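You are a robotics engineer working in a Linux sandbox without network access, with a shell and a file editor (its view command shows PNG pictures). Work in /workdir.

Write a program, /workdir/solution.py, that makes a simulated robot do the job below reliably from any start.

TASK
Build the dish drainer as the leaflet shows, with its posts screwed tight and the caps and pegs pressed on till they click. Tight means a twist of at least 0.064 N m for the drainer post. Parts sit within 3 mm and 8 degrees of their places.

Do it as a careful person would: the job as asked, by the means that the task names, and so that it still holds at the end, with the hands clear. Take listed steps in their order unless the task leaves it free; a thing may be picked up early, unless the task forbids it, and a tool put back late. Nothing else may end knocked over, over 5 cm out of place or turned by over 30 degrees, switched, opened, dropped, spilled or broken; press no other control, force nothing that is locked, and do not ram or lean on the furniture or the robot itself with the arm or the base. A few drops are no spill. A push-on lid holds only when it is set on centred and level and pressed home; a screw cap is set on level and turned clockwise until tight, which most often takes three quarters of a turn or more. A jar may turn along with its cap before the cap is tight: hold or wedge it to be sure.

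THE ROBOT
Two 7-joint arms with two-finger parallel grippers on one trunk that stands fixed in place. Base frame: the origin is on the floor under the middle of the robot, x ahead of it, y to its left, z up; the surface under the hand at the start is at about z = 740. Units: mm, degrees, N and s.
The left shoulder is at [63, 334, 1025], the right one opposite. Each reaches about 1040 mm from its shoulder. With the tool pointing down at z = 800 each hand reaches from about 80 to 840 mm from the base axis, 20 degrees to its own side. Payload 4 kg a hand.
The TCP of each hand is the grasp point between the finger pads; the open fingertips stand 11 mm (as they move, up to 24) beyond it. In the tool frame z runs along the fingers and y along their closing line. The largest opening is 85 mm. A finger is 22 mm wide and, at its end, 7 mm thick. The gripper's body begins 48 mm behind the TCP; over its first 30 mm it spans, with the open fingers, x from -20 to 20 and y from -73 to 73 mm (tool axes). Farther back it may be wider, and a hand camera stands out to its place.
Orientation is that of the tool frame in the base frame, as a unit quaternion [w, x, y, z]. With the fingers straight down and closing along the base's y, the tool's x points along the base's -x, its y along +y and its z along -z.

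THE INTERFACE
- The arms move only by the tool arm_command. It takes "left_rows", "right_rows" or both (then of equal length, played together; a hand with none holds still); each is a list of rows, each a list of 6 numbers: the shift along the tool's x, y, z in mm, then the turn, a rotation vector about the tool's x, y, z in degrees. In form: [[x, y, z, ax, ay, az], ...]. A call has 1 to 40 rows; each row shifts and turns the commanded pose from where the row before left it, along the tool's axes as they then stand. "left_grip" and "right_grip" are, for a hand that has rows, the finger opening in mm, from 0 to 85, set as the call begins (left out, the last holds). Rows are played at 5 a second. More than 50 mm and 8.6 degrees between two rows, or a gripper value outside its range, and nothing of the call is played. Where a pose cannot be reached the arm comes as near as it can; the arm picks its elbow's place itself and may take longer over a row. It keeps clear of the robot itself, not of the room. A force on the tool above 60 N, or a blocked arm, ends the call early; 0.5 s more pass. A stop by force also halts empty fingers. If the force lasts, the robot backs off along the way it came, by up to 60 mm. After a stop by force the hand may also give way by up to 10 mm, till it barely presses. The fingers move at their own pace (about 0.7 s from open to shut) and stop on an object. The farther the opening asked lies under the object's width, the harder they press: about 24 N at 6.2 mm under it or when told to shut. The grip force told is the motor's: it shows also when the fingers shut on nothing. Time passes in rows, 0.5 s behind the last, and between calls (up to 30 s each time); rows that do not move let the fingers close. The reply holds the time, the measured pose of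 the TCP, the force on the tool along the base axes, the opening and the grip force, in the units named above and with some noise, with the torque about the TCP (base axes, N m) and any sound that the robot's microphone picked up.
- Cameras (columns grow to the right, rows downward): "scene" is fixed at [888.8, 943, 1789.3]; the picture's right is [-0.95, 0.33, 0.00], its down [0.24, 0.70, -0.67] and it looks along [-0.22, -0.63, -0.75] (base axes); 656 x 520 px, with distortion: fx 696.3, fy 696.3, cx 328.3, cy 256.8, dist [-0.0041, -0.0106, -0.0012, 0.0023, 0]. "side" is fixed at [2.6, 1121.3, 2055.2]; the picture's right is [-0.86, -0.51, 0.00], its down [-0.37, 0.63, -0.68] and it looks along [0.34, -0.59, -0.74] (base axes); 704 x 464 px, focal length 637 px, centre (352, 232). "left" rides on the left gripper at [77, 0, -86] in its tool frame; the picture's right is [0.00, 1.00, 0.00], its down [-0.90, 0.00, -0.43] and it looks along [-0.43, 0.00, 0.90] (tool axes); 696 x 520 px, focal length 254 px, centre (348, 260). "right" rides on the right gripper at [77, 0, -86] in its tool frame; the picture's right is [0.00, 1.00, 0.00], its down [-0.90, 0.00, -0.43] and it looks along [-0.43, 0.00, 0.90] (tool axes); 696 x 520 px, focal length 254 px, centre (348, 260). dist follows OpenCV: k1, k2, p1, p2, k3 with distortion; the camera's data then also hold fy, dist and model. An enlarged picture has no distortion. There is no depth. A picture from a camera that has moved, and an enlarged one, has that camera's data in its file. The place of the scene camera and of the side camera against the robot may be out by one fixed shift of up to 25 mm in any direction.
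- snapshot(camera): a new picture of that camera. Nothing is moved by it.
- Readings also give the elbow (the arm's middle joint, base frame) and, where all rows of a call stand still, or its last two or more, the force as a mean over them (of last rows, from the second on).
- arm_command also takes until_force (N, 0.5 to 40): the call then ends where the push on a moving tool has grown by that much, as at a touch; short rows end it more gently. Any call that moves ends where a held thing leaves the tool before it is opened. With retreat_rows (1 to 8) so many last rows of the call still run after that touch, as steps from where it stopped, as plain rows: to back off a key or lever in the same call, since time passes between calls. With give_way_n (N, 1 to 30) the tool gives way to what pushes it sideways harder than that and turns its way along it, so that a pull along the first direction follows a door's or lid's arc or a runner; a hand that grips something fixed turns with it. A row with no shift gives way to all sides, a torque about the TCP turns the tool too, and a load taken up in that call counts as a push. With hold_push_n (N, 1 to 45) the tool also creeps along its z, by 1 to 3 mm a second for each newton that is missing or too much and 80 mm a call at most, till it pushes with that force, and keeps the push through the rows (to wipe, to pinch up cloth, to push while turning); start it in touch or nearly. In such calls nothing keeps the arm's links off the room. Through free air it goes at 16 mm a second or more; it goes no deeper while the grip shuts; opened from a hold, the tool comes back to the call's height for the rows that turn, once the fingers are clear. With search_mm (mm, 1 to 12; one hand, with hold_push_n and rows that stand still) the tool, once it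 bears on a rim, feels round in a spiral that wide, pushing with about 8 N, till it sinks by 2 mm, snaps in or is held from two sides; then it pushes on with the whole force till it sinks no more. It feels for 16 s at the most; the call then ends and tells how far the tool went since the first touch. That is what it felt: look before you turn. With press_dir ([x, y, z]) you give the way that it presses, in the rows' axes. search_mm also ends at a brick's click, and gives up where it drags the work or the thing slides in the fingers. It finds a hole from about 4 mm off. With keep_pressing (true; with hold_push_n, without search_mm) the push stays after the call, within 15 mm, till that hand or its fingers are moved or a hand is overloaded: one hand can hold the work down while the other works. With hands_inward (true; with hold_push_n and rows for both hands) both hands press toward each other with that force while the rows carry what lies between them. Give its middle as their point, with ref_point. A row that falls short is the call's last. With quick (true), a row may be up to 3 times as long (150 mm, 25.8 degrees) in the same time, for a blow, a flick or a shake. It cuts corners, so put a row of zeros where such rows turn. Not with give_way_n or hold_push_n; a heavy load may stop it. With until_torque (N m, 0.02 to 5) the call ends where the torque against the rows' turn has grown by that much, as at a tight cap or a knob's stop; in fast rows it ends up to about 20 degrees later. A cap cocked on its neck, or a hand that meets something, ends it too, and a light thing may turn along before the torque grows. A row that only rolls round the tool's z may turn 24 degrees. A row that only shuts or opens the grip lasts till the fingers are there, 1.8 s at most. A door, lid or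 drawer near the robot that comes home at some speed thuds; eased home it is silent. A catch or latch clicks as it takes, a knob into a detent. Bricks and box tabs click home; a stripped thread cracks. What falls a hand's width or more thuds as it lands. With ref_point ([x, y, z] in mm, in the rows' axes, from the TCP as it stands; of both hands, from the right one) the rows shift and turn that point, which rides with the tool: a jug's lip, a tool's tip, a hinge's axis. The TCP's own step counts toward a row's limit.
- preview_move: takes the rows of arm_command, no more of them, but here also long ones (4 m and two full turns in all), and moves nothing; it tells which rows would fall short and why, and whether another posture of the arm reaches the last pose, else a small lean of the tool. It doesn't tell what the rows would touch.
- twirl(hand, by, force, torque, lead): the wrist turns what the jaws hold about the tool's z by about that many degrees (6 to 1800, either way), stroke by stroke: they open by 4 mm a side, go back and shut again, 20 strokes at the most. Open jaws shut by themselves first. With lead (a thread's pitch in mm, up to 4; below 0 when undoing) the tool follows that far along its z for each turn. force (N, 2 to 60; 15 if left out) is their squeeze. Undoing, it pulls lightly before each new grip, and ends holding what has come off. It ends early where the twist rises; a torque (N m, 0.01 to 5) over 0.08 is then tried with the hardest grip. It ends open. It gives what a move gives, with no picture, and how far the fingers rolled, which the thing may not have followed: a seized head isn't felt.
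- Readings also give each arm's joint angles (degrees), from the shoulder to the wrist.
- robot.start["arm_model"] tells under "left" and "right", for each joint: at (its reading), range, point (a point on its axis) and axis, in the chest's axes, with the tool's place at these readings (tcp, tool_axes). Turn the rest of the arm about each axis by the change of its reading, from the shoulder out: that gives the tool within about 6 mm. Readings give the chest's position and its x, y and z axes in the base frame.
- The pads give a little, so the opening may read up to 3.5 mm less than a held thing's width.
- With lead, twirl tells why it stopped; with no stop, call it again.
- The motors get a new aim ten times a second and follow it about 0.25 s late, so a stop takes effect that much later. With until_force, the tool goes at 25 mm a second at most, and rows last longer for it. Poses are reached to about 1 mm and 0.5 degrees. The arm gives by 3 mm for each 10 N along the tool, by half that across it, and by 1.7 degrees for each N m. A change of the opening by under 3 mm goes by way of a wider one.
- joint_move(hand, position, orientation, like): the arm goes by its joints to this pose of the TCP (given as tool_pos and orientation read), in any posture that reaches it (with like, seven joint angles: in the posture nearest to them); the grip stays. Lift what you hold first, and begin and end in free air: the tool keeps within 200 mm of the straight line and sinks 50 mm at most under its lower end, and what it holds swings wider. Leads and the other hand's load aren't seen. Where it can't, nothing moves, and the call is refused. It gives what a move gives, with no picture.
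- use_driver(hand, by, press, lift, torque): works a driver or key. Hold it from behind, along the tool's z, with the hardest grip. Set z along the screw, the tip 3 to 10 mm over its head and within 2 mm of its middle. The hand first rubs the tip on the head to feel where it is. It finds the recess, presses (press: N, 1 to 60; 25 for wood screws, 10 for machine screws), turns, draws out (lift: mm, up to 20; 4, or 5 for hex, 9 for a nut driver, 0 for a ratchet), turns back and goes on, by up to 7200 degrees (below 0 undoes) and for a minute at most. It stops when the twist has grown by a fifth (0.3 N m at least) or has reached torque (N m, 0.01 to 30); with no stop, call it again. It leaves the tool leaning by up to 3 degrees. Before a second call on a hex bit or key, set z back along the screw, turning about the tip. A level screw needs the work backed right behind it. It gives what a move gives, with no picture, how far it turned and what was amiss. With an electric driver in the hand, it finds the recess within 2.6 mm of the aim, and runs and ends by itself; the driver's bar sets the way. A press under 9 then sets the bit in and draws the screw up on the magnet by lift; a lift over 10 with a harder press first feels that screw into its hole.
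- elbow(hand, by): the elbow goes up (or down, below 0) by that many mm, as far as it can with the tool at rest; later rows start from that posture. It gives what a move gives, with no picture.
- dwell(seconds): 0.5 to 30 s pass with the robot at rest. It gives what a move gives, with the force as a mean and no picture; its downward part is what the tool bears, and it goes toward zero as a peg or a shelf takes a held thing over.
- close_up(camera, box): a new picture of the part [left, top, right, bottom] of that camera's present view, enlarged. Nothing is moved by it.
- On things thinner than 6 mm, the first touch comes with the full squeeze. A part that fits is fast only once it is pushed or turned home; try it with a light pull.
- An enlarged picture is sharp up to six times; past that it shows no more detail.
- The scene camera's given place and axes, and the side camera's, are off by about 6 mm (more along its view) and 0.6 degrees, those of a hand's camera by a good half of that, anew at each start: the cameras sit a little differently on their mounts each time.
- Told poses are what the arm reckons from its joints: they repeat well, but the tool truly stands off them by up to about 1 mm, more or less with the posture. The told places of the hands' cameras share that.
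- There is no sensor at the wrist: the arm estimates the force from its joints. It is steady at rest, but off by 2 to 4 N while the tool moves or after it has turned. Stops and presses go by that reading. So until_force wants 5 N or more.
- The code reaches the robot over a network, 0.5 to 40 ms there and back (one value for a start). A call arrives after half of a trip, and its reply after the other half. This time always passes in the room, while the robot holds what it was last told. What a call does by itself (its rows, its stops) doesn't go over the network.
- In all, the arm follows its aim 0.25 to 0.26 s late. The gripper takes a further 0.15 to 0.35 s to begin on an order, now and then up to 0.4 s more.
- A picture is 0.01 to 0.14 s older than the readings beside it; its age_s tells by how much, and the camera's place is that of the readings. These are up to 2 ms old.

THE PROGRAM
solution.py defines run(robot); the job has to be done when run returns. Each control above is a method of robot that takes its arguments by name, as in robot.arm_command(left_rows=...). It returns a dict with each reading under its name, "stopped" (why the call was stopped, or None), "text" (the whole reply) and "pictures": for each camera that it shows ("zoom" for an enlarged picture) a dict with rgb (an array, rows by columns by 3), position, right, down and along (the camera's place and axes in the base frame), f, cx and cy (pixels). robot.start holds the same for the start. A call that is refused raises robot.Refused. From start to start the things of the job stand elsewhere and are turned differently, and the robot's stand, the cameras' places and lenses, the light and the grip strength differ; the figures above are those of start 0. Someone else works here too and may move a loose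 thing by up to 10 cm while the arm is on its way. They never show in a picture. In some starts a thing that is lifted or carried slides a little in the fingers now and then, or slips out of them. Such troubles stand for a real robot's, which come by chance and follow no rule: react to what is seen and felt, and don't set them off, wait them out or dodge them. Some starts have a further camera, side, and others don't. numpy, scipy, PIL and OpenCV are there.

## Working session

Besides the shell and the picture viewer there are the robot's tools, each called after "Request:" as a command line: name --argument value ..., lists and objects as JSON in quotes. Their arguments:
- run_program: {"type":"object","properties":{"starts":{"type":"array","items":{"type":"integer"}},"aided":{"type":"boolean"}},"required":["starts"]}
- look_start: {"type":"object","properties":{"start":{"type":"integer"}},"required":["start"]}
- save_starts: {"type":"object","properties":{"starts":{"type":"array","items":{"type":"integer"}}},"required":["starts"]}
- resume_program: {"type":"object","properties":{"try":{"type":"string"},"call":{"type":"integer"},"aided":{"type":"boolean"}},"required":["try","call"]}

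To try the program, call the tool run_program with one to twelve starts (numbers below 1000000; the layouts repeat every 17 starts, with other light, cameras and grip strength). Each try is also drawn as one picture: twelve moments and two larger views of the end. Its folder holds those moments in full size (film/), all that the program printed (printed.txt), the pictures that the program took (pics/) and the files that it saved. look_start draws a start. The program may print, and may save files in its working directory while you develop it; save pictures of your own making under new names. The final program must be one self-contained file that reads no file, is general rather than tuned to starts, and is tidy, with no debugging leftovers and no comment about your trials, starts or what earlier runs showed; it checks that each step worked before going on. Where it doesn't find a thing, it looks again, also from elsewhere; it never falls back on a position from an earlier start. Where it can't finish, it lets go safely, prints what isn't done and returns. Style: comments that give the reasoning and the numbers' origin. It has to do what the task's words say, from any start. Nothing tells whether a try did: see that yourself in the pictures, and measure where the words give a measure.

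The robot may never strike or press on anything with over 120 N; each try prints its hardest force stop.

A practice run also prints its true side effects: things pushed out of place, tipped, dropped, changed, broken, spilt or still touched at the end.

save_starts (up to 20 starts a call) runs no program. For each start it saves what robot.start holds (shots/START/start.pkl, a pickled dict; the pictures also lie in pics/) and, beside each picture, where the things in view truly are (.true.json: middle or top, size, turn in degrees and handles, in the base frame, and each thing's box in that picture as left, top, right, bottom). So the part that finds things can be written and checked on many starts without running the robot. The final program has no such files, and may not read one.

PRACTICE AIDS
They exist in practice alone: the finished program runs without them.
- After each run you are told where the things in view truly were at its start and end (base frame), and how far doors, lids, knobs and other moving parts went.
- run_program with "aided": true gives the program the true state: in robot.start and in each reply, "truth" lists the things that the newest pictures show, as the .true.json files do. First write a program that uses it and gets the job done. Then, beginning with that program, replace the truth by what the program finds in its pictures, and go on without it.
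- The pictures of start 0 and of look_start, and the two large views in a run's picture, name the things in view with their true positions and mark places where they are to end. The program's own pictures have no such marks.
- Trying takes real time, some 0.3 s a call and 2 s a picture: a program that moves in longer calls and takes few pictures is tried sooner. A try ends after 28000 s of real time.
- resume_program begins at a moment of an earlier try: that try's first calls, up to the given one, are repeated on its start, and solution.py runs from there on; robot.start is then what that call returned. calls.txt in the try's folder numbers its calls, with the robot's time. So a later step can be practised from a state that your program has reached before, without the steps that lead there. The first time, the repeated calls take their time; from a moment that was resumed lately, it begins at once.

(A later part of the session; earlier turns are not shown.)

```bash
cd /workdir && cat src/a_shapes.py src/b_vision.py
```

```text
"""Builds the dish drainer in the leaflet's order: hoops, posts, shelf, caps, pegs, cup.

Every part has a small model of convex pieces. The models are fitted to the edges in the
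hand cameras' pictures and drawn into a height map, against which grasps and paths are
checked. Each part is looked at again before the grasp, in the hand, and on its place.
Units are mm, degrees, N and s; a pose is a 4 x 4 matrix in the robot's base frame.
"""
import contextlib
import functools
import itertools
from collections import namedtuple

import cv2
import numpy as np
from scipy.ndimage import grey_closing, maximum_filter1d
from scipy.optimize import least_squares
from scipy.spatial import ConvexHull
from scipy.spatial.distance import cdist
from scipy.spatial.transform import Rotation, Slerp

UP = np.array([0.0, 0.0, 1.0])
HANDS = ("left", "right")
TABLE = 740.0
BOARD, TRAY_FLOOR, WALL = TABLE + 8, TABLE + 12, 3000
# What a fallen part may lie on: table, board, tray, hoop rack, rail, and the fitted shelf.
LEVELS = TABLE + np.array([0, 8, 12, 22, 27, 132])


# ---------------------------------------------------------------------------- poses

def pose(shift=(0, 0, 0), turn=(0, 0, 0)):
    """The pose (or stack of poses) of a shift and a rotation vector."""
    shift, turn = np.broadcast_arrays(np.asarray(shift, float), np.asarray(turn, float))
    result = np.zeros(shift.shape[:-1] + (4, 4))
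    matrices = Rotation.from_rotvec(np.radians(turn).reshape(-1, 3)).as_matrix()
    result[..., :3, :3] = matrices.reshape(shift.shape + (3,))
    result[..., :3, 3] = shift
    result[..., 3, 3] = 1
    return result


def spin(degrees):
    return pose(turn=np.multiply.outer(degrees, UP))


def raised(T, height):
    return pose(np.multiply.outer(height, UP)) @ T


def inverse(T):
    return np.linalg.inv(T)


def moved(T, points):
    """Points (n x 3) carried by a pose, or by each of a stack of poses."""
    return np.asarray(points, float) @ np.swapaxes(T[..., :3, :3], -1, -2) + T[..., None, :3, 3]


def combined(*stacks):
    """Every product of one pose from each stack."""
    return functools.reduce(lambda A, B: (A[:, None] @ B).reshape(-1, 4, 4), stacks)


def turn_of(T):
    return Rotation.from_matrix(T[..., :3, :3]).as_rotvec(degrees=True)


def lean_of(T):
    """The angle between a pose's z axis and the vertical."""
    return np.degrees(np.arccos(np.clip(T[..., 2, 2], -1, 1)))


def yaw_of(T):
    return np.degrees(np.arctan2(T[..., 1, 0], T[..., 0, 0]))


def levelled(T):
    return pose(T[:3, 3]) @ spin(yaw_of(T))


def norm(v):
    return np.linalg.norm(v, axis=-1)


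def wrapped(degrees):
    return (degrees + 180) % 360 - 180


def apart(A, B):
    """The distance and the angle between two poses."""
    return norm(A[..., :3, 3] - B[..., :3, 3]), norm(turn_of(inverse(A) @ B))


def angle_between(a, b):
    return np.degrees(np.arccos(np.clip((a * b).sum(-1) / (norm(a) * norm(b) + 1e-9), -1, 1)))


# ---------------------------------------------------------------------------- models

def block(x, y, z):
    return np.array(list(itertools.product(x, y, z)), float)


def turned(*profile):
    """A convex body of revolution about z, from (radius, height) pairs."""
    a = np.linspace(0, 2 * np.pi, 32, endpoint=False)
    return np.concatenate([np.c_[r * np.cos(a), r * np.sin(a), 0 * a + z] for r, z in profile])


def wire(path, radius):
    """The pieces of a round wire along a path in the xz plane."""
    pieces = []
    for (x0, z0), (x1, z1) in zip(path, path[1:]):
        along = pose((x0, 0, z0), (0, np.degrees(np.arctan2(x1 - x0, z1 - z0)), 0))
        pieces.append(moved(along, turned((radius, 0), (radius, np.hypot(x1 - x0, z1 - z0)))))
    return pieces


class Shape:
    """A kind of thing. Its origin is the middle of its underside, with z up as assembled.

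    solids:  convex pieces that take up room
    marks:   (colour, convex piece) pairs whose outlines show in a picture
    screens: pieces that may hide the marks
    cores:   points that have the thing's colour from every side; gaps: points that lack it
    rests:   (rotation vector, yaw period) of each way in which it can stand or lie on a table
    """

    def __init__(self, name, colour, solids, cores=(), rests=(), marks=None, screens=(), gaps=()):
        self.name, self.colour, self.solids, self.screens = name, colour, solids, screens
        self.marks = [(colour, piece) for piece in solids] if marks is None else marks
        self.cores, self.gaps = np.reshape(cores, (-1, 3)), np.reshape(gaps, (-1, 3))
        self.vertices = np.concatenate(solids)
        self.middle = (self.vertices.min(0) + self.vertices.max(0)) / 2
        self.radius = norm(self.vertices - self.middle).max()
        self.faces = [np.unique(ConvexHull(piece).equations.round(5), axis=0) for piece in solids]
        self.rests = [(self.set_down(pose(turn=turn), 0), period) for turn, period in rests]

    def set_down(self, T, support):
        return raised(T, support - moved(T, self.vertices)[:, 2].min())

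    def centre(self, T):
        return moved(T, [self.middle])[..., 0, :]

    def pieces(self, T):
        return [moved(T, piece) for piece in self.solids]


def on_axis(*heights):
    return [(0, 0, z) for z in heights]


# All sizes below were measured in close-ups of the parts, from several sides.
HOLES = [(-138 + 31 * k, y, 27.3) for k in range(5) for y in (-45, 45)]
STUDS = [(x, y, 26.5) for x in (138, 40) for y in (-88, 88)]
# The tray's edges are rounded; this is the piece that has the same outline.
TRAY = np.r_[block((-159.6, 159.6), (-109.6, 109.6), (3.3,)),
             block((-160.3, 160.3), (-110.3, 110.3), (18.5,))]
HOLE_MARKS = [("dark", turned((3, 0)) + hole) for hole in HOLES]
BASE = Shape(
    "base", "dark",
    [block((-160, 160), (-110, 110), (0, 12))]
    + [block((-160, 160), (105 * s, 110 * s), (0, 20)) for s in (-1, 1)]
    + [block((155 * s, 160 * s), (-110, 110), (0, 20)) for s in (-1, 1)]
    + [block((-151, 0), (37 * s, 53 * s), (0, 27.3)) for s in (-1, 1)]
    + [turned((9.5, 0), (9.5, 17), (3, 26.5)) + (x, y, 0) for x, y, _ in STUDS],
    HOLES, [((0, 0, 0), 360)], HOLE_MARKS + [("plain", TRAY)],
    gaps=[(x + 12, y, z) for x, y, z in HOLES] + [(x, 0.75 * y, z) for x, y, z in HOLES[::3]])
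HOLES_ALONE = Shape("holes", "dark", [TRAY], marks=HOLE_MARKS)

HOOP_HALF = [(45, 0), (45, 15), (45, 64), (42.7, 71.2), (38, 76), (30.5, 78.5)]
HOOP_WIRE = wire(HOOP_HALF + [(-x, z) for x, z in HOOP_HALF[::-1]], 2.85)
# The lowest 15 mm of the legs are mostly hidden in a rail, so they are no marks.
HOOP = Shape(
    "hoop", "dark", HOOP_WIRE,
    [(x, 0, 78.5) for x in (0, -15, 15, -30, 30)]
    + [(x, 0, z) for x in (-45, 45) for z in (25, 43, 61)],
    [((0, 0, 0), 180), ((90, 0, 0), 360)], [("dark", piece) for piece in HOOP_WIRE[1:-1]])
# Above a rail and well under the bar, the legs stand where their holes are, however it leans.
HOOP_ANKLES = [turned((2.85, 16), (2.85, 34)) + (x, 0, 0) for x in (-45, 45)]

POST_PIN = turned((4, 110), (4, 126), (2.5, 128))
POST_BODY = turned((7, 0), (7, 110))
POST = Shape("post", "dark", [POST_BODY, POST_PIN], on_axis(60, 10, 35, 85, 105),
             [((0, 0, 0), 0), ((0, 90, 0), 360)], [("dark", POST_BODY)], [POST_PIN])

CAP = Shape("cap", "pink", [turned((9, 0), (9.8, 4), (9.8, 13.2), (8.5, 18.2), (4.8, 21.8))],
            on_axis(10, 4, 16) + [(5, 0, 10), (-5, 0, 10), (0, 5, 10), (0, -5, 10)],
            [((0, 0, 0), 0), ((0, 90, 0), 360)])

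PEG = Shape("peg", "dark",
            [turned((9.4, 0), (9.4, 12), (6, 16)), turned((6.1, 16), (6.1, 65.2), (4.5, 70.7))],
            on_axis(35, 6, 20, 50, 62), [((0, 0, 0), 0), ((0, 87, 0), 360)])

CUP = Shape("cup", "pink", [turned((23, 0), (27, 61)), turned((30, 61), (30, 65)),
                            turned((27.2, 65), (27.2, 86))],
            on_axis(43, 8, 78) + [(x, y, 43) for x in (-14, 14) for y in (-14, 14)],
            [((0, 0, 0), 0), ((0, 85, 0), 360), ((180, 0, 0), 0)])

SLOTS = [block((x - 1.83, x + 1.83), (y - 14.85, y + 14.85), (4,))
         for x in (-39.5, 39.5, -48.5, 48.5) for y in (-17.55, 17.55, -52.55, 52.55)]
LIPS = [block((61 * s, 64 * s), (-67, 67), (4, 22)) for s in (-1, 1)]
PLATE = block((-64, 64), (-103, 103), (0, 4))
SHELF = Shape("shelf", "dark",
              [PLATE] + LIPS + [turned((4, 4), (4, 14)) + (0, y, 0) for y in (-63, 63)],
              [slot.mean(0) + (0, y, 0) for slot in SLOTS for y in (-9, 9)],
              [((0, 0, 0), 180)], [("dark", slot) for slot in SLOTS], LIPS,
              [(x, y, 4) for x in (-33, 33) for y in (-50, -35, 35, 50)]
              + [(x, y, 4) for x in (-42, 42) for y in (-75, 75)])

# An A3 sheet that leans back on its stand and faces the robot, to within 30 degrees.
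LEAN = pose(turn=(0, 30, 0))
LEAFLET = Shape(
    "leaflet", "plain", [moved(LEAN, block((0, 2), (-210, 210), (0, 297)))],
    moved(LEAN, [(0, y, z) for z in (12, 70, 140) for y in (0, -100, 100, -198, 198)]),
    [((0, 0, -30), 60)],
    gaps=np.r_[moved(LEAN, [(0, y, z) for z in (12, 70, 140) for y in (-222, 222)]),
               [(-10, y, 0) for y in range(-200, 201, 50)]])


def finger_reach(opening):
    """How far the fingertips stand beyond the TCP: they swing on links 57 mm long."""
    return 24 - 0.95 * (57 - np.sqrt(57 ** 2 - (opening / 2 - 5) ** 2))


def gripper_pieces(opening):
    """The fingers, and the rest of the hand, as convex pieces in the tool frame."""
    tip, pad = finger_reach(opening), opening / 2
    fingers, body = [], []
    for s in (-1, 1):
        fingers += [block((-11, 11), (s * pad, s * (pad + 7)), (tip - 6.5, tip)),
                    block((-11, 11), (s * pad, s * (pad + 13.5)), (tip - 38, tip - 6.5))]
        knuckle = block((-14, 14), (s * (pad + 4), s * (pad + 31)), (tip - 46,))
        body += [np.r_[block((-11, 11), (s * pad, s * (pad + 15)), (tip - 28,)), knuckle],
                 np.r_[knuckle, block((-20, 20), (s * 10, s * 73), (-80, -68))]]
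    body += [block((-20, 20), (-42, 42), (-102, -52)),
             block((-56, -34), (-25, 25), (-124, -86)),
             turned((44, -100), (48, -330))]
    return fingers, body


CAMERA_PIECES = [block((40, 100), (-16, 16), (-120, -83)), block((36, 80), (-48, 48), (-175, -138))]


# ---------------------------------------------------------------------------- pictures

# The hand camera in the tool frame, as the robot's description gives it.
CAMERA = pose((76.9, 0, -86), (0, -25.5, 0)) @ spin(90)
FOCAL, PICTURE = 254.2, np.array([696, 520])
COLOURS = ("dark", "pink", "plain")
# For each, the least step across an edge that stands out from shading, as a share of the
# brightness there.
LEAST_STEP = np.array([0.14, 0.22, 0.04])

# A grid on the table, wider than both arms reach.
CELL, CORNER, GRID = 2.0, np.array([60.0, -860.0]), (560, 860)


def cell_of(points):
    index = np.rint((np.asarray(points)[..., :2] - CORNER) / CELL).astype(int)
    return np.clip(index[..., 0], 0, GRID[0] - 1), np.clip(index[..., 1], 0, GRID[1] - 1)


def widened(image, margin):
    size = 2 * int(margin / CELL) + 1
    return cv2.dilate(image, cv2.getStructuringElement(cv2.MORPH_ELLIPSE, (size, size)))


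def around(point, radius):
    area = np.zeros(GRID, np.uint8)
    i, j = cell_of(point)
    return cv2.circle(area, (int(j), int(i)), int(radius / CELL), 1, -1)


def distance_to(mask):
    return CELL * cv2.distanceTransform((mask == 0).astype(np.uint8), cv2.DIST_L2, 5)


class View:
    """One picture of a hand camera. `lens` holds that camera's mounting error and white."""

    def __init__(self, picture, lens, told, opening):
        self.lens, self.told = lens, told
        self.focal = picture["f"]
        self.centre = np.array([picture["cx"], picture["cy"]]) - 0.5
        self.rgb = picture["rgb"]
        self.size = np.array(self.rgb.shape[1::-1])
        light, red, warm = self.layers()
        # Toward the inside of a dark, a pink and a grey thing, one of these layers rises.
        self.signs = np.dstack([-light, (red - warm / 2) / (light + 12), red])
        self.hand_pieces = [moved(told @ inverse(CAMERA), piece)
                            for piece in sum(gripper_pieces(opening), [])[:-2]]

    @property
    def fingers(self):
        return self.cover(self.hand_pieces, 1 + self.focal / 100)

    @property
    def eye(self):
        return self.told @ self.lens.error

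    def project(self, points, eye=None):
        eye = self.eye if eye is None else eye
        local = (points - eye[:3, 3]) @ eye[:3, :3]
        return self.centre + self.focal * local[..., :2] / np.maximum(local[..., 2:], 5)

    def scale(self, points):
        """Pixels per mm at these points."""
        return self.focal / np.maximum((points - self.eye[:3, 3]) @ self.eye[:3, 2], 5)

    def cover(self, pieces, margin=0):
        """A mask of what these pieces cover in the picture."""
        mask = np.zeros(self.rgb.shape[:2], np.uint8)
        for piece in pieces:
            uv = np.clip(self.project(piece), -20000, 20000)
            if (uv.max(0) > 0).all() and (uv.min(0) < self.size).all():
                eighths = np.rint(uv * 8).astype(np.int32)
                cv2.fillConvexPoly(mask, cv2.convexHull(eighths), 1, shift=3)
        return cv2.dilate(mask, np.ones((2 * int(margin) + 1,) * 2)) if margin >= 1 else mask

    def layers(self):
        """Brightness, red less green, and red less blue, smoothed against the grain."""
        rgb = cv2.GaussianBlur(self.rgb.astype(np.float32) / self.lens.white, (0, 0), 0.8)
        return rgb.mean(2), rgb[..., 0] - rgb[..., 1], rgb[..., 0] - rgb[..., 2]

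    def sample(self, uv):
        """The three signs at these pixels (rows x columns x 2)."""
        return cv2.remap(self.signs, uv.astype(np.float32), None, cv2.INTER_LINEAR,
                         borderMode=cv2.BORDER_REPLICATE)

    def share(self, colour):
        """How surely each pixel has this colour, from 0 to 1."""
        light, red, warm = self.layers()
        if colour == "dark":
            # Darker than its surroundings within about 25 mm, so that shade does not count.
            width = 2 * int(self.focal / 25) + 1
            around = cv2.morphologyEx(light, cv2.MORPH_CLOSE, np.ones((width, width)))
            neutral = (red < 0.5 * light + 5) & (red > -0.25 * (light + 7))
            value = np.where(neutral, (0.82 - (light + 3) / (around + 3)) / 0.25, 0)
        elif colour == "pink":
            value = (red / (light + 7) - 0.45) / 0.3
        elif colour == "table":
            value = (-red / (light + 7) - 0.06) / 0.06
        elif colour == "board":
            value = np.where(red < 0.45 * light, (warm / (light + 7) - 0.28) / 0.1, 0)
        else:
            value = 1 - self.share("table") - self.share("board")
        return np.clip(value, 0, 1).astype(np.float32)

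    def mapping(self, height):
        """The homography from the table's grid, laid at this height, to the picture."""
        eye = self.eye
        steps = np.c_[(0, CELL, 0), (CELL, 0, 0), np.r_[CORNER, height] - eye[:3, 3]]
< truncated lines 354-463 >
..., line, uv - half * normals, uv + half * normals)
    rows = np.arange(len(uv))
    best = (step * (1 - 0.4 * (offsets / span) ** 2))[:, 1:-1].argmax(1) + 1
    before, peak, after = step[rows, best - 1], step[rows, best], step[rows, best + 1]
    fine = np.clip(0.5 * (before - after) / np.minimum(before - 2 * peak + after, -1e-6), -2, 2)
    edges = uv[rows, best] + (fine * span / 12)[:, None] * line.normals
    return edges, (strength[rows, best] > 1) & (np.abs(fine) < 2)


def fit(shape, guess, views, spread, axes=None, known=()):
    """The pose near `guess` at which the model's outlines lie on the pictures' edges.

    `spread` tells how far the guess may be off: three shifts and three turns about the
    thing's middle, along `axes` (the base's if left out).
    """
    spread = np.array(spread, float)
    frame = pose(shape.centre(guess))
    if axes is not None:
        frame[:3, :3] = axes[:3, :3]
    local = inverse(frame) @ guess

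    def at(change):
        return frame @ pose(change[..., :3], change[..., 3:]) @ local

    def outlines(change):
        lines = [(view, outline(shape, at(change), view, known)) for view in views]
        return [(view, line) for view, line in lines if len(line.points) > 3]

    # First a coarse draw from the spread, as edges alone would settle on a neighbour.
    change, draw = np.zeros(6), np.random.default_rng(0).normal(size=(700, 6))
    draw[0] = 0
    for share, band in ((1, 2.5), (0.4, 1.8), (0.15, 1.2)) if spread[:3].max() > 1 else ():
        trials = change + draw * spread * share
        poses, score, count = at(trials), 0, 1
        for view, line in outlines(change):
            line = Outline(*(column[::1 + len(line.points) // 70] for column in line))
            uv = view.project(moved(poses, line.points)).swapaxes(0, 1)
            across = max(1.5, band * view.scale(frame[:3, 3])) * line.normals[:, None]
            strength = edge_strength(view, line, uv - across, uv + across)[1]
            score, count = score + np.clip(strength, -1, 3).sum(0), count + len(uv)
        change = trials[np.argmax(score / count - 0.01 * ((trials / spread) ** 2).sum(1))]

    # Then Gauss-Newton on the edges. A seventh unknown lets the outline swell or shrink.
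    state, prior = np.r_[change, 0], np.r_[spread, 0.2] ** -2.0
    nudges = np.r_[np.zeros((1, 6)), np.eye(6) * 0.01]
    for reach in (3, 2, 1.2, 1.2):
        matched = [(view, line, *find_edges(view, line, at(state[:6]), reach))
                   for view, line in outlines(state[:6])]
        for _ in range(3):
            normal, pull, near = np.diag(prior), -prior * state, []
            for view, line, edges, found in matched:
                world = moved(at(state[:6] + nudges), line.points)
                scale = view.scale(world[0])
                miss = ((view.project(world) - edges) * line.normals).sum(2) / scale
                slope = np.c_[(miss[1:] - miss[0]).T / 0.01, np.ones(len(edges))]
                miss, noise = miss[0] + state[6], np.hypot(0.2, 0.4 / scale)
                # A view's points share its errors, so together they weigh as 30 at most.
                weight = found * min(1, 30 / (found.sum() + 1)) / noise ** 2
                weight = weight / (1 + (miss / (noise * reach)) ** 2)
                normal, pull = normal + slope.T * weight @ slope, pull - slope.T @ (weight * miss)
                near.extend(found / (1 + (miss / (0.5 + 0.9 / scale)) ** 4))
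            state = state + np.linalg.solve(normal, pull)
    return Fit(at(state[:6]), sum(near) / max(len(near), 1), len(near), sum(near))


def candidates(shape, evidence, rests, supports, area, most):
    """The likeliest poses, by how many of the shape's cores have its colour."""
    found = []
    for (rest, period), support in itertools.product(rests, supports):
        cores = moved(raised(rest, support), np.r_[shape.cores, shape.gaps])
        anchor = cores[0] * (1, 1, 0)
        first = evidence.at(cores[0, 2]) * area
        rows, columns = np.nonzero(first > 0.45)
        keep = np.argsort(-first[rows, columns], kind="stable")[:6000]
        spots = CORNER + CELL * np.c_[rows[keep], columns[keep]]
        # Yaw steps that move the farthest core by 3 mm.
        steps = int(np.radians(period) * norm((cores - anchor)[:, :2]).max() / 3) + 1
        yaws = np.arange(steps) * period / steps
        offsets = moved(spin(yaws), cores - anchor)
        score = sum(evidence.at(core[2])[cell_of(spots[:, None] + offsets[:, k, :2])]
                    * (1 if k < len(shape.cores) else -1)
                    for k, core in enumerate(cores)) / len(shape.cores)
        taken = []
        for k in np.argsort(-score.max(1)):
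            if score[k].max() < 0.35 or len(taken) == most:
                break
            if all(norm(spots[k] - spot) > 12 for spot in taken):
                taken.append(spots[k])
                place = pose((*spots[k], support)) @ spin(yaws[score[k].argmax()])
                found.append((score[k].max(), place @ pose(-anchor) @ rest))
    return [T for _, T in sorted(found, key=lambda entry: -entry[0])]


def is_borne(shape, T, heights):
    """Whether a part at this pose touches the ground, as far as a guess and a map can tell."""
    points = moved(T, np.r_[shape.vertices, shape.cores])
    return (points[:, 2] - heights[cell_of(points)]).min() < 12


def tumbled(shape, evidence, area, heights):
    """The likeliest poses at any tilt that touch the ground, whose heights are given.

    The line through the shape's first cores is sought first, and then the turn about it."""
    levels = np.arange(TABLE + 2, TABLE + 200, 4)
    space = np.array([evidence.at(level) * area for level in levels]).ravel()
    strides = np.array([GRID[1], 1, GRID[0] * GRID[1]])

    def mean_at(spots, offsets):
        steps = np.rint(offsets / (CELL, CELL, 4)).astype(int) @ strides
        return sum(space.take(spots[:, None] + steps[..., k], mode="clip")
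                   for k in range(steps.shape[-1])) / steps.shape[-1]

    # A frame at the first core, with z along the line. Steps of 6 degrees miss by 3 mm at most.
    along = (shape.cores[1] - shape.cores[0]) / norm(shape.cores[1] - shape.cores[0])
    frame = inverse(pose(shape.cores[0], 90 * np.cross(UP, along)))
    cores, turns = moved(frame, shape.cores), spin(np.arange(0, 360, 3.0))
    aims = combined(turns[::2], pose(turn=[(0, tilt, 0) for tilt in range(0, 181, 6)]))
    spots = np.flatnonzero(space > 0.5)
    spots = spots[np.argsort(-space[spots], kind="stable")[:6000]]
    scores = mean_at(spots, moved(aims, cores[norm(cores[:, :2]) < 0.1]))
    keep = np.argsort(-scores.max(1))[:1500]
    spots, poses = spots[keep], aims[scores[keep].argmax(1), None] @ turns
    scores = mean_at(spots, moved(poses, cores))
    layers, rows, columns = np.unravel_index(spots, (len(levels), *GRID))
    poses = (pose(np.c_[CORNER + CELL * np.c_[rows, columns], levels[layers]])
             @ poses[np.arange(len(spots)), scores.argmax(1)] @ frame)
    found = []
    for T in poses[np.argsort(-scores.max(1))]:
        if is_borne(shape, T, heights) and all(
                norm(shape.centre(T) - shape.centre(old)) > 12 for old in found):
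            found.append(T)
    return found


def slot_poses(view):
    """The shelf's pose at any tilt, from the middles of its slots; a list of one or none.

    Two slots in line on each side fix the plate's plane. The right choice of them, and of the
    slots that they stand for, puts all the other slots on dark bars as well."""
    dark = np.uint8(view.share("dark") > 0.5)
    rims = cv2.findContours(dark, cv2.RETR_LIST, cv2.CHAIN_APPROX_NONE)[0]
    boxes = [cv2.boxPoints(cv2.minAreaRect(rim)) for rim in rims if len(rim) > 30]
    bars = [(box.mean(0), *sorted(np.diff(box[:3], axis=0), key=norm)) for box in boxes]
    bars = [(middle, along) for middle, across, along in bars if norm(along) > 4 * norm(across)]
    # Slots in line are 1.18 of their length apart.
    links = [np.array([a, b]) for (a, along), (b, _) in itertools.permutations(bars, 2)
             if min(norm(b - a - np.outer((1.18, -1.18), along))) < 0.15 * norm(along)]
    slots = np.array([slot.mean(0) for slot in SLOTS], np.float32)
    pairs = [slots[[a, b], :2] for a, b in np.argwhere(np.abs(cdist(slots, slots) - 35.05) < 0.2)
             if slots[a, 1] < slots[b, 1]]
    middles, best = np.array([middle for middle, _ in bars]), (7, None)
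    for one, two in itertools.permutations(links, 2):
        step, across = one[1] - one[0], two[0] - one[0]
        # Seen from above, the plate's x points to the right of its y.
        if (angle_between(step, two[1] - two[0]) < 20
                and np.linalg.det([step, across]) > step @ step):
            for left, right in itertools.product(pairs, pairs):
                if left[0, 0] < 0 < right[0, 0]:
                    mapping = cv2.getPerspectiveTransform(np.r_[left, right], np.r_[one, two])
                    uv = cv2.perspectiveTransform(slots[None, :, :2], mapping)[0]
                    score = (cdist(uv, middles).min(1) < 0.08 * norm(step)).sum()
                    best = max(best, (score, uv), key=lambda entry: entry[0])
    if best[1] is None:
        return []
    rays = (best[1] - view.centre) / view.focal
    _, turn, shift = cv2.solvePnP(slots, rays, np.eye(3), None)
    T = view.eye @ pose(shift[:, 0], np.degrees(turn[:, 0]))
    # The small drawings on the leaflet look like a shelf far behind and below it.
    return [T] if T[2, 3] > TABLE - 15 else []


def find(shape, views, area, known, wanted, heights=None):
    """Up to `wanted` things of this shape in the area, the surest first. They are taken to stand
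    on the table or on a board, or, with a map of heights, to have fallen anywhere on that."""
    rests, supports, spread = shape.rests[:1], LEVELS[:2], (2, 2, 1.5, 1.5, 1.5, 3)
    groups, tried, fallen, backdrop = [views], 3 * wanted + 6, heights is not None, None
    if fallen:
        rests, supports, spread, tried = shape.rests, LEVELS, (3, 3, 3, 5, 5, 4), 10
        # The robot's stand and the floor have dark lines that would pass for a lying part.
        backdrop = 1 - widened(np.uint8(np.isinf(heights)), 14)
    if shape is SHELF:
        # It may lie aslant on other things; then the views disagree, and each proposes alone.
        groups, tried = [[view] for view in views], 2 * len(supports)
        supports, spread = supports + 6, (2, 2, 5, 5, 5, 3)
    fits = []
    for group in groups:
        evidence = Evidence(group, shape.colour, known, backdrop)
        guesses = [T for T in candidates(shape, evidence, rests, supports, area, wanted + 5)
                   if not fallen or is_borne(shape, T, heights)][:tried]
        if fallen and shape is SHELF:
            guesses = slot_poses(group[0]) or guesses
        elif fallen:
            guesses += tumbled(shape, evidence, area, heights)[:14]
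        for guess in guesses:
            found = fit(shape, guess, group, spread, known=known)
            if len(group) < len(views) and found.agreement > 0.4:
                found = fit(shape, found.pose, views, spread, known=known)
            fits.append(found)
    result = []
    for new in sorted(fits, key=merit, reverse=True):
        if new.agreement > 0.4 and new.count > 12 and all(
                norm(shape.centre(new.pose) - shape.centre(old.pose)) > 15 for old in result):
            result.append(new)
    return result[:wanted]


def refit_cap(found, views):
    """A cap looks much the same whichever way it stands or lies, so every way is tried."""
    fits, middle = [found], pose(CAP.centre(found.pose))
    for rest, period in CAP.rests:
        for yaw in range(0, max(period, 1), 30):
            guess = middle @ spin(yaw) @ pose(-CAP.centre(rest)) @ rest
            fits.append(fit(CAP, guess, views, (1.5, 1.5, 1.5, 3, 3, 10)))
    return max(fits, key=lambda each: each.agreement)


def pin_end(T, views):
    """The pose of a lying post, end for end if the bright pin shows clearly better there."""
    def contrast(view, end):
        uv = view.project(moved(end, on_axis(114, 118, 122)))
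        aside = np.multiply.outer((0, -1, 1), (uv[2] - uv[0])[::-1] * (1, -1))
        pin, left, right = view.sample(uv + aside[:, None]).mean(1) * (0.01, 1, 0)
        return min(norm(pin - left), norm(pin - right))

    def shows_both(view):
        uv = view.project(moved(T, on_axis(-12, 122)))
        return ((uv > 0) & (uv < view.size)).all()

    flipped = T @ pose((0, 0, 110), (0, 180, 0))
    here, there = (sum(contrast(view, end) for view in views if shows_both(view))
                   for end in (T, flipped))
    return flipped if there > 1.2 * here else T


class Lens:
    """What is learnt about one hand camera: how it sits on its mount, and its colour cast."""

    def __init__(self):
        self.error, self.white = np.eye(4), np.ones(3, np.float32)


def calibrate(sightings):
    """Fits the cameras' mounting errors and the base's pose to the rails' holes.

    `sightings` pairs each view with the base's pose as that view alone shows it.
    """
    lenses = list(dict.fromkeys(view.lens for view, _ in sightings))
    edges = []
    for view, T in sightings:
        line = outline(HOLES_ALONE, T, view)
        uv, found = find_edges(view, line, T, 1.2)
        edges.append((view, line.points[found], line.normals[found], uv[found]))
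    start = levelled(sightings[0][1])
    # The unknowns, each in units of its described error: the base (the table's height is known),
    # the holes' seeming size, each camera's mount, and the arm's own error at each view.
    sizes = np.r_[50, 50, 1, 10, 0.5, np.tile([4, 4, 4, 0.4, 0.4, 0.4], len(lenses)),
                  np.tile([0.5, 0.5, 0.5, 0.1, 0.1, 0.1], len(edges))]

    def unpack(x):
        x = x * sizes
        errors = pose(*x[5:].reshape(-1, 2, 3).swapaxes(0, 1))
        base = pose((*start[:2, 3] + x[:2], TABLE + x[2])) @ spin(yaw_of(start) + x[3])
        return base, x[4], errors

    def misses(x):
        base, swell, errors = unpack(x)
        result = [x]
        for (view, points, normals, uv), slack in zip(edges, errors[len(lenses):]):
            world = moved(base, points)
            seen = view.project(world, view.told @ slack @ errors[lenses.index(view.lens)])
            result.append((((seen - uv) * normals).sum(1) + swell) / 0.6)
        return np.concatenate(result)

    base, _, errors = unpack(least_squares(misses, np.zeros(len(sizes)), method="lm").x)
    for lens, error in zip(lenses, errors):
        lens.error = error
    # The tray is a neutral grey.
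    for view, T in sightings:
        uv = view.project(moved(T, block(range(-130, -20, 10), (-15, 0, 15), (10,))))
        columns, rows = np.clip(uv, 0, view.size - 1).astype(int).T
        grey = np.median(view.rgb[rows, columns], 0)
        view.lens.white = np.clip(grey / grey.mean(), 0.85, 1.15).astype(np.float32)
    return base
```

```bash
cd /workdir && sed -n 100,225p src/b_vision.py
```

```text
        elif colour == "table":
            value = (-red / (light + 7) - 0.06) / 0.06
        elif colour == "board":
            value = np.where(red < 0.45 * light, (warm / (light + 7) - 0.28) / 0.1, 0)
        else:
            value = 1 - self.share("table") - self.share("board")
        return np.clip(value, 0, 1).astype(np.float32)

    def mapping(self, height):
        """The homography from the table's grid, laid at this height, to the picture."""
        eye = self.eye
        steps = np.c_[(0, CELL, 0), (CELL, 0, 0), np.r_[CORNER, height] - eye[:3, 3]]
        lens = np.array([[self.focal, 0, self.centre[0]], [0, self.focal, self.centre[1]], UP])
        return lens @ eye[:3, :3].T @ steps

    def from_above(self, image, height):
        """The image thrown onto the table's grid at this height, as far as 780 mm from the lens."""
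        mapping = self.mapping(height)
        plane = cv2.warpPerspective(image, mapping, GRID[::-1],
                                    flags=cv2.INTER_LINEAR | cv2.WARP_INVERSE_MAP)
        depth = mapping[2]
        ahead = np.add.outer(np.arange(GRID[0]) * depth[1], np.arange(GRID[1]) * depth[0])
        return plane * (np.abs(ahead + depth[2] - 400) < 380)


class Evidence:
    """How well several views agree that a point in space has a colour.

    With a `backdrop`, an area of the table, only what is seen against that counts."""

    def __init__(self, views, colour, known=(), backdrop=None):
        self.images = []
        for view in views:
            valid = 1 - np.maximum(view.fingers, view.cover(known, 1)).astype(np.float32)
            if backdrop is not None:
                valid *= cv2.warpPerspective(backdrop, view.mapping(TABLE), view.size)
            self.images.append((view, view.share(colour) * valid, valid))
        self.planes = {}

    def at(self, height):
        height = 2 * round(height / 2)
        if height not in self.planes:
            hits = sum(view.from_above(image, height) for view, image, _ in self.images)
            looks = sum(view.from_above(valid, height) for view, _, valid in self.images)
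            self.planes[height] = hits / (looks + 0.2)
        return self.planes[height]


# ---------------------------------------------------------------------------- fitting

Outline = namedtuple("Outline", "points normals colours")
# Of the outline's points, so many are in sight, and so many of those lie on an edge.
Fit = namedtuple("Fit", "pose agreement seen count")


def merit(found):
    """Good agreement over few points may be chance, so the count weighs in."""
    return found.agreement * np.sqrt(found.count)


def trust(shape, found, views):
    """Shadows and the edges of other things can match 0.55 of a part's outline, or 0.75 where
    they lack its colour. So the share of its cores that have the colour counts in too."""
    shares = [cv2.remap(view.share(shape.colour), view.project(moved(found.pose, shape.cores))[None]
                        .astype(np.float32), None, cv2.INTER_LINEAR) for view in views]
    return found.agreement + np.mean(shares) / 3


def is_sure(found):
    """For a fit of the base. One that is off by one hole misses two of the ten holes and half of
    the tray's outline, and so stays under 0.7."""
    return found.agreement > 0.72 and found.count > 60


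def outline(shape, T, view, known=()):
    """Points of the model that lie on its visible outline, with outward normals in the picture."""
    points, normals, colours = [], [], []
    for colour, piece in shape.marks:
        uv = view.project(moved(T, piece))
        order = cv2.convexHull(uv.astype(np.float32), returnPoints=False)[:, 0]
        order = np.r_[order, order[0]]
        sides = np.diff(uv[order], axis=0)
        run = np.r_[0, np.cumsum(norm(sides))]
        count = int(np.clip(run[-1] / (2 + view.focal / 130), 6, 200))
        at = (np.arange(count) + 0.5) * run[-1] / count
        side = sides[np.clip(np.searchsorted(run, at) - 1, 0, len(sides) - 1)]
        points.append(np.stack([np.interp(at, run, piece[order, k]) for k in range(3)], 1))
        normals.append(side[:, ::-1] * (1, -1) / (norm(side)[:, None] + 1e-9))
        colours.append(np.full(count, COLOURS.index(colour)))
    points, normals, colours = map(np.concatenate, (points, normals, colours))
    own = [piece for colour, piece in shape.marks if colour != "plain"] + list(shape.screens)
    hidden = view.cover([moved(T, piece) for piece in own])
    if shape.colour == "pink":
        eye = view.eye[:3, 3]
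        hidden |= view.cover([piece for piece in view.hand_pieces
                              if norm(piece.mean(0) - eye) < norm(shape.centre(T) - eye)], 1)
    else:
        # Black on black shows no edge, or the wrong one, whichever thing is in front.
        hidden |= view.fingers | view.cover(known, 1 + view.focal / 400)
    beside = np.rint(view.project(moved(T, points)) + 2 * normals).astype(int)
    good = ((beside > 3) & (beside < view.size - 4)).all(1)
    good[good] = hidden[beside[good, 1], beside[good, 0]] == 0
    return Outline(points[good], normals[good], colours[good])


def edge_strength(view, line, inside, outside):
    """The step from the outside to the inside, also in units of the least step that counts."""
    inside, outside, colours = view.sample(inside), view.sample(outside), line.colours[:, None]
    step = np.take_along_axis(inside - outside, colours[..., None], 2)[..., 0]
    light = 10 - np.minimum(inside[..., 0], outside[..., 0])
    return step, step / np.where(colours == COLOURS.index("pink"), 1, light) / LEAST_STEP[colours]


def find_edges(view, line, T, reach):
    """For each outline point the sharpest fitting edge within reach, and whether there is one."""
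    world = moved(T, line.points)
    span = np.clip(reach * np.median(view.scale(world)), 2, 30)
    offsets = np.linspace(-span, span, 25)
    normals = line.normals[:, None]
    uv = view.project(world)[:, None] + offsets[:, None] * normals
    half = max(1.3, span / 12)
    step, strength = edge_strength(view, line, uv - half * normals, uv + half * normals)
    rows = np.arange(len(uv))
    best = (step * (1 - 0.4 * (offsets / span) ** 2))[:, 1:-1].argmax(1) + 1
    before, peak, after = step[rows, best - 1], step[rows, best], step[rows, best + 1]
    fine = np.clip(0.5 * (before - after) / np.minimum(before - 2 * peak + after, -1e-6), -2, 2)
```

```bash
cd /workdir && cat src/e_bench.py
```

```text
# ---------------------------------------------------------------------------- the bench

# The cup, the tallest thing that stands loose, ends 94 mm above the table. An empty hand keeps
# above that everywhere, as such a thing may have been moved since it was last seen.
CRUISE = TABLE + 95
# A post on its board ends 136 mm above the table, the leaflet 262 mm.
ABOVE_PARTS, ABOVE_ALL = TABLE + 145, TABLE + 255
# Where the left hand looks first (x, y, yaw), and what it looks at next (x, y). The right hand
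# does the same, mirrored, and between them they see the whole table from two sides.
STATIONS = ((430, 475, 90), (540, 285, 90), (430, 125, 270))
TARGETS = ((620, 90), (650, 430), (370, 480), (350, 180))
SHELF_SEAT = pose((89, 0, 128))
COUNTS = {POST: 4, HOOP: 5, SHELF: 1, CUP: 1, CAP: 4, PEG: 2}


class Part:
    """A part that is not fitted yet."""

    def __init__(self, shape, T):
        self.shape, self.pose = shape, T
        self.tries, self.failed = 0, []     # how often it was chosen; grasps that missed it

    @property
    def centre(self):
        return self.shape.centre(self.pose)


def patches(mask, least):
    """The rim of each patch of a mask that has at least so many cells."""
    solid = cv2.morphologyEx(mask.astype(np.uint8), cv2.MORPH_OPEN, np.ones((5, 5)))
    rims = cv2.findContours(solid, cv2.RETR_EXTERNAL, cv2.CHAIN_APPROX_SIMPLE)[0]
    return [rim for rim in rims if cv2.contourArea(rim) > least]


def filled(rims):
    mask = np.zeros(GRID, np.uint8)
    for rim in rims:
        cv2.fillConvexPoly(mask, cv2.convexHull(rim), 1)
    return mask


def ball_around(point, radius):
    directions = block(*[(-1, 0, 1)] * 3)
    return point + radius * directions / np.maximum(norm(directions), 1)[:, None]


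def at_rest(shape, found, views, known, heights):
    """The fitted pose, with what the pictures leave open set by gravity.

    A part that is within 8 degrees and 4 mm of resting on level ground is fitted anew as resting
    there. Else, one that is nearly upright, as in a rack, is taken to be upright."""
    T, middle = upright_frame(shape, found.pose), pose(shape.centre(found.pose))
    for (rest, _), turn in itertools.product(shape.rests, EITHER_WAY):
        up = (T @ spin(turn))[:3, :3] @ rest[2, :3]
        level = middle @ pose(turn=np.degrees(np.cross(up, UP))) @ inverse(middle) @ T
        level = shape.set_down(level, heights[cell_of(moved(level, shape.cores))].max())
        if angle_between(up, UP) < 8 and norm(shape.centre(level) - middle[:3, 3]) < 4:
            again = fit(shape, level, views, (2, 2, 0.1, 0.1, 0.1, 2), known=known)
            if again.agreement > found.agreement - 0.1:
                return again.pose
    if lean_of(T) < 3 and shape is not SHELF:
        T = middle @ spin(yaw_of(T)) @ pose(-shape.middle)
    return shape.set_down(T, max(moved(T, shape.vertices)[:, 2].min(), TABLE))


class Bench:
    """What is known of the table and the things on it, and the looking that finds it out."""

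    def __init__(self, arms):
        self.arms = arms
        self.table = around((480, 0), 900)
        self.ground = np.full(GRID, ABOVE_ALL, np.float32)
        self.base = self.leaflet = None
        self.strayed = False    # whether the drainer may be elsewhere by now
        self.searching = False  # whether the hands are out looking for a missing thing
        self.loose = []         # parts
        self.fitted = []        # (shape, pose on the base)
        self.busy = None        # the hand that holds something
        self.unreached = []     # (hand, pose) of viewpoints that an arm failed to get to

    # -- the room

    def parts(self, shape):
        return [part for part in self.loose if part.shape is shape]

    def things(self, without=None):
        things = [(part.shape, part.pose) for part in self.loose if part is not without]
        if self.base is not None:
            things += [(BASE, self.base)] + [(shape, self.base @ T) for shape, T in self.fitted]
        if self.leaflet is not None:
            things.append((LEAFLET, self.leaflet))
        return things

    def terrain(self, without=None):
        return Terrain(self.ground, self.things(without))

    def airspace(self):
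        """The terrain for an empty hand. A missing part may stand anywhere, also on the drainer."""
        things = self.things()
        if self.searching:
            things += [(shape, raised(self.base @ T, 70)) for shape, T in self.fitted]
        return Terrain(np.maximum(self.ground, ABOVE_PARTS if self.searching else CRUISE), things)

    def screens(self, part=None):
        """The pieces of other things that may hide this part or be taken for it.

        Parts show well on the light base and shelf, and may fall on them. Only a search with
        no guess has to keep off the slots of the shelf, while that lies on the table."""
        return [piece for shape, T in self.things(part) for piece in shape.pieces(T)
                if shape not in (BASE, SHELF) or shape is SHELF and not part and T[2, 3] < CRUISE]

    def traps(self, without):
        """How hard a part is to get back from each place that it may fall on: 1 for tall things
        and the table's edge, 3 for the gaps between tall things and the shelf's hole."""
        tall = (self.terrain(without).heights > TABLE + 40).astype(np.uint8)
        gaps = (1 - widened(1 - widened(tall, 24), 26)) & (1 - tall)
        hole = tall & around((self.base @ SHELF_SEAT)[:3, 3], 27)
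        return np.maximum(tall | widened(1 - self.table, 24), 3 * (gaps | hole))

    def gaps(self, hand, way):
        return arm_gap(hand, way, self.arms.tool(OTHER[hand]))

    def fly(self, hand, goal, opening, part, load):
        """Gets the other hand out of the way and goes to a pose; tells whether it got there."""
        arms, other, airspace = self.arms, OTHER[hand], self.airspace()
        way = arms.way_to(hand, goal)
        if part:
            way = detour(hand, way, load, self.traps(part))
        if self.busy != other and self.gaps(hand, way).min() < ARM_GAP:
            arms.travel(other, arms.way_to(other, PARKED[other]), airspace)
        return arms.travel(hand, way, self.terrain(part) if part else airspace, opening, load)

    def move(self, hand, goal, opening=None, part=None, held=None):
        """Takes a hand to a pose. It may hold a part, at the pose `held` in its tool frame."""
        load = moved(held, shape_points(part.shape)) if part else None
        for attempt in range(3):
            if self.arms.is_wound(hand) and (attempt or not part):
                if self.fly(hand, PARKED[hand], None, part, load):
                    self.arms.unwind(hand)
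            if self.fly(hand, goal, opening, part, load):
                return
        raise Setback(f"the {hand} hand does not reach its goal")

    # -- looking

    def go_and_face(self, hands, target, distance, dislike, without=None):
        """Takes the hand that can do so best to where it sees the target; returns it, or None."""
        heights, airspace = self.terrain(without).heights, self.airspace()
        options = []
        for hand in hands:
            tools, sights = viewpoints(hand, target, distance)
            if len(tools):
                rays = target - sights[:, None] * np.arange(25.0, distance, 3)[:, None]
                hidden = (rays[..., 2] < heights[cell_of(rays)]).any(1)
                costs = (effort(hand, self.arms.tool(hand), tools) + 0.3 * strain(hand, tools)
                         + 6 * hidden + dislike(tools, sights))
                options += [(cost, hand, tool) for cost, tool in zip(costs, tools)]
        for _, hand, tool in sorted(options, key=lambda option: option[0]):
            if airspace.hand_clearance(tool, 85, 14) > 18 and all(
                    side != hand or apart(tool, old)[0] > 100 for side, old in self.unreached):
                gaps = self.gaps(hand, self.arms.way_to(hand, tool))
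                if self.busy != OTHER[hand] or gaps.min() >= min(ARM_GAP, gaps[0]):
                    self.unreached.append((hand, tool))
                    self.move(hand, tool, 85)
                    self.unreached.pop()
                    return hand
        return None

    def views_of(self, target, radius, count, distance, without=None, hands=HANDS, rolled=False):
        """Pictures of a spot: first a steep one, then others from directions unlike those so far.

        The table should be behind it, as a dark part doesn't show against the robot's stand."""
        views = []

        def dislike(tools, sights):
            behind = target + sights * (TABLE - 35 - target[2]) / np.minimum(sights[:, 2:], -0.1)
            cost = 3.0 * (self.table[cell_of(behind)] == 0)
            cost += 0 if views else angle_between(sights, -UP) / 8
            for view in views:
                cost += np.maximum(40 - angle_between(sights, target - view.eye[:3, 3]), 0) / 6
                if rolled:
                    cost += np.maximum(80 - apart(tools @ CAMERA, view.eye)[1], 0) / 12
            return cost

        for _ in range(count):
            hand = self.go_and_face(hands, target, distance, dislike, without)
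            if hand is None:
                break
            views.append(self.arms.look(hand, ball_around(target, radius)))
            hands = (hand,)
        return views

    def overview(self):
        views = []
        for hand, (x, y, yaw) in itertools.product(HANDS, STATIONS):
            self.move(hand, pose((x, y * SIDE[hand], 1030)) @ spin(yaw * SIDE[hand]) @ DOWN, 85)
            views.append(self.arms.look(hand))
        return views

    def second_overview(self):
        return [view for hand, (x, y) in itertools.product(HANDS, TARGETS) for view in
                self.views_of(np.array([x, y * SIDE[hand], TABLE]), 500, 1, 390, hands=(hand,))]

    def look_round(self, near=None, radius=0):
        """Sets of pictures, each with the area to search: around a place, then everywhere."""
        def nearby():
            return self.views_of(np.r_[near[:2], TABLE + 30], radius, 3, 350)

        for look in (nearby, self.overview, self.second_overview)[near is None:]:
            self.searching = True
            try:
                views = look()
            finally:
                self.searching = False
            yield views, self.table & around(near, radius + 40) if look is nearby else self.table

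    # -- the first survey

    def survey(self):
        """Finds the base, the cameras' errors, the table, the leaflet and the parts."""
        views = []
        for more, area in self.look_round():
            views += more
            if self.find_drainer(views, area) and self.calibrate(views) and self.map_table(views):
                break
        else:
            raise Setback("the base, the table or the leaflet was not found")
        self.ground = np.maximum(self.ground, ABOVE_PARTS)
        holes = moved(self.base, HOLES).mean(0)
        closer = [view for hand in HANDS
                  for view in self.views_of(holes, 110, 3, 285, hands=(hand,), rolled=True)]
        views += self.second_overview()
        if not (self.calibrate(views + closer) and self.map_table(views)):
            raise Setback("the base or the leaflet was not seen again")
        self.loose = []
        for shape, count in COUNTS.items():
            found = find(shape, views, self.table, self.screens(), count)
            self.loose += [Part(shape, each.pose) for each in found]
        self.map_racks()
        # A part that isn't known is an obstacle that isn't known, so it is sought at once.
        for shape, count in COUNTS.items():
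            for _ in range(count - len(self.parts(shape))):
                self.seek(shape, itertools.chain([(views, self.table)], self.look_round()))

    def calibrate(self, views):
        fits = [(view, fit(BASE, self.base, [view], (4, 4, 3, 0.3, 0.3, 1))) for view in views]
        sightings = [(view, each.pose) for view, each in fits
                     if is_sure(each) and len(outline(HOLES_ALONE, each.pose, view).points) > 20]
        if sightings:
            self.base = calibrate(sightings)
        return bool(sightings)

    def map_table(self, views):
        """Maps the green table top, the wooden boards on it, and the leaflet."""
        green = patches(Evidence(views, "table").at(TABLE) > 0.7, 2000)
        if not green:
            return False
        table = widened(filled([np.concatenate(green)]), 12)
        lattice = np.zeros_like(table)
        lattice[::5, ::5] = table[::5, ::5]
        guesses = candidates(LEAFLET, Evidence(views, "plain"), LEAFLET.rests, [TABLE], lattice, 1)
        if not guesses:
            return False
        wood = patches(Evidence(views, "board").at(BOARD) * table > 0.5, 500)
        boards = filled(cv2.boxPoints(cv2.minAreaRect(rim)).astype(np.int32) for rim in wood)
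        # The table stands in a corner, so walls are taken to be 50 mm beyond all but its near edge.
        room = widened(np.maximum.accumulate(table[::-1])[::-1], 38)
        self.table = table
        self.ground = np.float32(np.where(room, np.where(widened(boards, 2), BOARD, TABLE), WALL))
        self.leaflet = fit(LEAFLET, guesses[0], views, (6, 6, 2, 0.2, 2, 1.5)).pose
        return True

    def map_racks(self):
        """The hoops stand in two rails 14 mm high, and the posts on pins."""
        racks = {HOOP: [block((x - 10, x + 10), (-26, 26), (0, 15)) for x in (-45, 45)],
                 POST: [turned((5, 0), (5, 11))]}
        for shape, pieces in racks.items():
            rack = Shape("rack", "plain", pieces)
            for part in self.parts(shape):
                draw_heights(self.ground, rack, rack.set_down(levelled(part.pose), BOARD))

    # -- loose parts

    def is_taken(self, shape, T, part):
        """Whether another part of this kind is known to be at this pose."""
        return any(kind is shape and norm(shape.centre(T) - shape.centre(other)) < 12
                   for kind, other in self.things(part))

    def sightings(self, shape, views, area, part=None):
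        """Where these views show such a part, however it lies; the surest first."""
        heights = np.where(self.table, self.terrain(part).heights, -np.inf)
        return [each for each in find(shape, views, area, self.screens(part), 6, heights)
                if not self.is_taken(shape, each.pose, part)]

    def examine(self, part):
        """Looks closely at a part from two sides; tells whether it is there."""
        shape, known = part.shape, self.screens(part)
        views = self.views_of(part.centre, shape.radius + 8, 2, 215 + shape.radius / 2, part)
        if not views:
            return False
        best = fit(shape, part.pose, views, (3, 3, 3, 3, 3, 3), known=known)
        if shape is CAP:
            best = refit_cap(best, views)
        if best.agreement < 0.75:
            area = around(part.centre, shape.radius + 20)
            best = max([best] + self.sightings(shape, views, area, part), key=merit)
        if (self.is_taken(shape, best.pose, part) or best.count < 20
                or trust(shape, best, views) < 0.9):
            return False
        if shape is POST and 70 < lean_of(best.pose) < 110:
            best = best._replace(pose=pin_end(best.pose, views))
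        part.pose = at_rest(shape, best, views, known, self.terrain(part).heights)
        return True

    def seek(self, shape, looks):
        """One more loose part of a kind, hinted at by these looks and then examined, or None."""
        for views, area in looks:
            for each in self.sightings(shape, views, area)[:3] if views else ():
                part = Part(shape, each.pose)
                self.loose.append(part)
                if self.examine(part):
                    return part
                self.loose.remove(part)
        return None

    def locate(self, part):
        """The part with its pose renewed. It may have fallen, or been moved by 100 mm."""
        airborne = self.terrain(part).clearance(part.pose, shape_points(part.shape)) > 10
        if not airborne and self.examine(part):
            return part
        self.loose.remove(part)
        return self.seek(part.shape, self.look_round(part.centre, 120 + part.shape.radius))

    # -- the drainer

    def marker(self):
        """The shape by which the drainer is known at this stage, and its pose on the base."""
        if any(shape is SHELF for shape, _ in self.fitted):
            return SHELF, SHELF_SEAT
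        firm = {HOOP: HOOP_ANKLES, POST: [POST_BODY]}
        marks = [("dark", moved(T, piece)) for shape, T in self.fitted for piece in firm[shape]]
        screens = [piece for shape, T in self.fitted for piece in shape.pieces(T)]
        marks += [(colour, piece) for colour, piece in BASE.marks if piece is TRAY
                  or all(abs(piece[0, 0] - T[0, 3]) > 10 for _, T in self.fitted)]
        return Shape("drainer", "dark", [TRAY], marks=marks, screens=screens), np.eye(4)

    def find_drainer(self, views, area):
        """Looks for the drainer anywhere in the area; tells whether it was found."""
        shape, seat = self.marker()
        clue = SHELF if shape is SHELF else BASE
        # The holes look the same from both ends; the tray's outline tells which end is which.
        # The shelf doesn't tell, but a drainer that is pushed aside isn't turned round.
        middle = clue.cores.mean(0) * (1, 1, 0)
        ends = np.eye(4), pose(middle) @ spin(180) @ pose(-middle)
        fits = [fit(shape, guess @ end, [view], (4, 4, 2, 0.3, 0.3, 2)) for view in views
                for guess in candidates(clue, Evidence([view], "dark"), clue.rests,
                                        [TABLE + seat[2, 3]], area, 2) for end in ends
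                if clue is BASE or apart(guess @ end, self.base)[1] < 90]
        fits = [each for each in fits if is_sure(each)]
        if fits:
            self.base, self.strayed = max(fits, key=merit).pose @ inverse(seat), False
        return bool(fits)

    def seek_drainer(self):
        if not any(self.find_drainer(*look) for look in self.look_round(self.base[:3, 3], 300)):
            raise Setback("the drainer was not found")

    def base_in(self, view, load):
        """The base's pose as this view shows it, or None. It slides a little when worked on."""
        shape, seat = self.marker()
        known = load + [piece for part in self.loose for piece in part.shape.pieces(part.pose)]
        known += [piece for other, T in self.fitted if other in (CAP, PEG, CUP)
                  for piece in other.pieces(self.base @ T)]
        start = pose((*self.base[:2, 3], TABLE)) @ spin(yaw_of(self.base)) @ seat
        for slid in (2, 7):
            found = fit(shape, start, [view], (slid, slid, 0.4, 0.05, 0.05, slid / 3), known=known)
            if found.agreement > 0.6 and found.count > 25:
                return found.pose @ inverse(seat)
        return None

    def post_watcher(self, hand, part, target):
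        """Sets the other hand where it sees the target from the side, across the working hand's
        fingers but 35 degrees off, so that hoops in a row do not cover each other."""
        closing = self.arms.tool(hand)[:3, 1] * (1, 1, 0)

        def dislike(_, sights):
            aside = angle_between(sights * (1, 1, 0), closing)
            return (np.abs(np.minimum(aside, 180 - aside) - 35) / 12
                    + np.maximum(55 - angle_between(sights, -UP), 0) / 5)

        self.go_and_face((OTHER[hand],), target, 370, dislike, part)

    def close_views(self, hand, part):
        """Pictures of a part over the drainer, from both hands. They renew the base's pose."""
        corners, load = moved(part.pose, part.shape.vertices), part.shape.pieces(part.pose)
        shape, seat = self.marker()
        wide, near = self.arms.look(hand), self.arms.look(hand, corners)
        drainer = moved(self.base @ seat, 0.9 * shape.vertices)
        side = self.arms.look(OTHER[hand], np.r_[corners, drainer])
        side.hand_pieces += wide.hand_pieces
        own, other = self.base_in(wide, load), self.base_in(side, load)
        self.strayed = own is None and other is None
        if self.strayed:
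            if not self.find_drainer([wide, self.arms.look(OTHER[hand])], self.table):
                raise Setback("the drainer is not where it was")
            return [near]
        self.base = other if own is None else own
        if other is None:
            return [near]
        # The arms' errors differ by a millimetre or so; the base ties them together.
        side.told = self.base @ inverse(other) @ side.told
        return [near, side]
```

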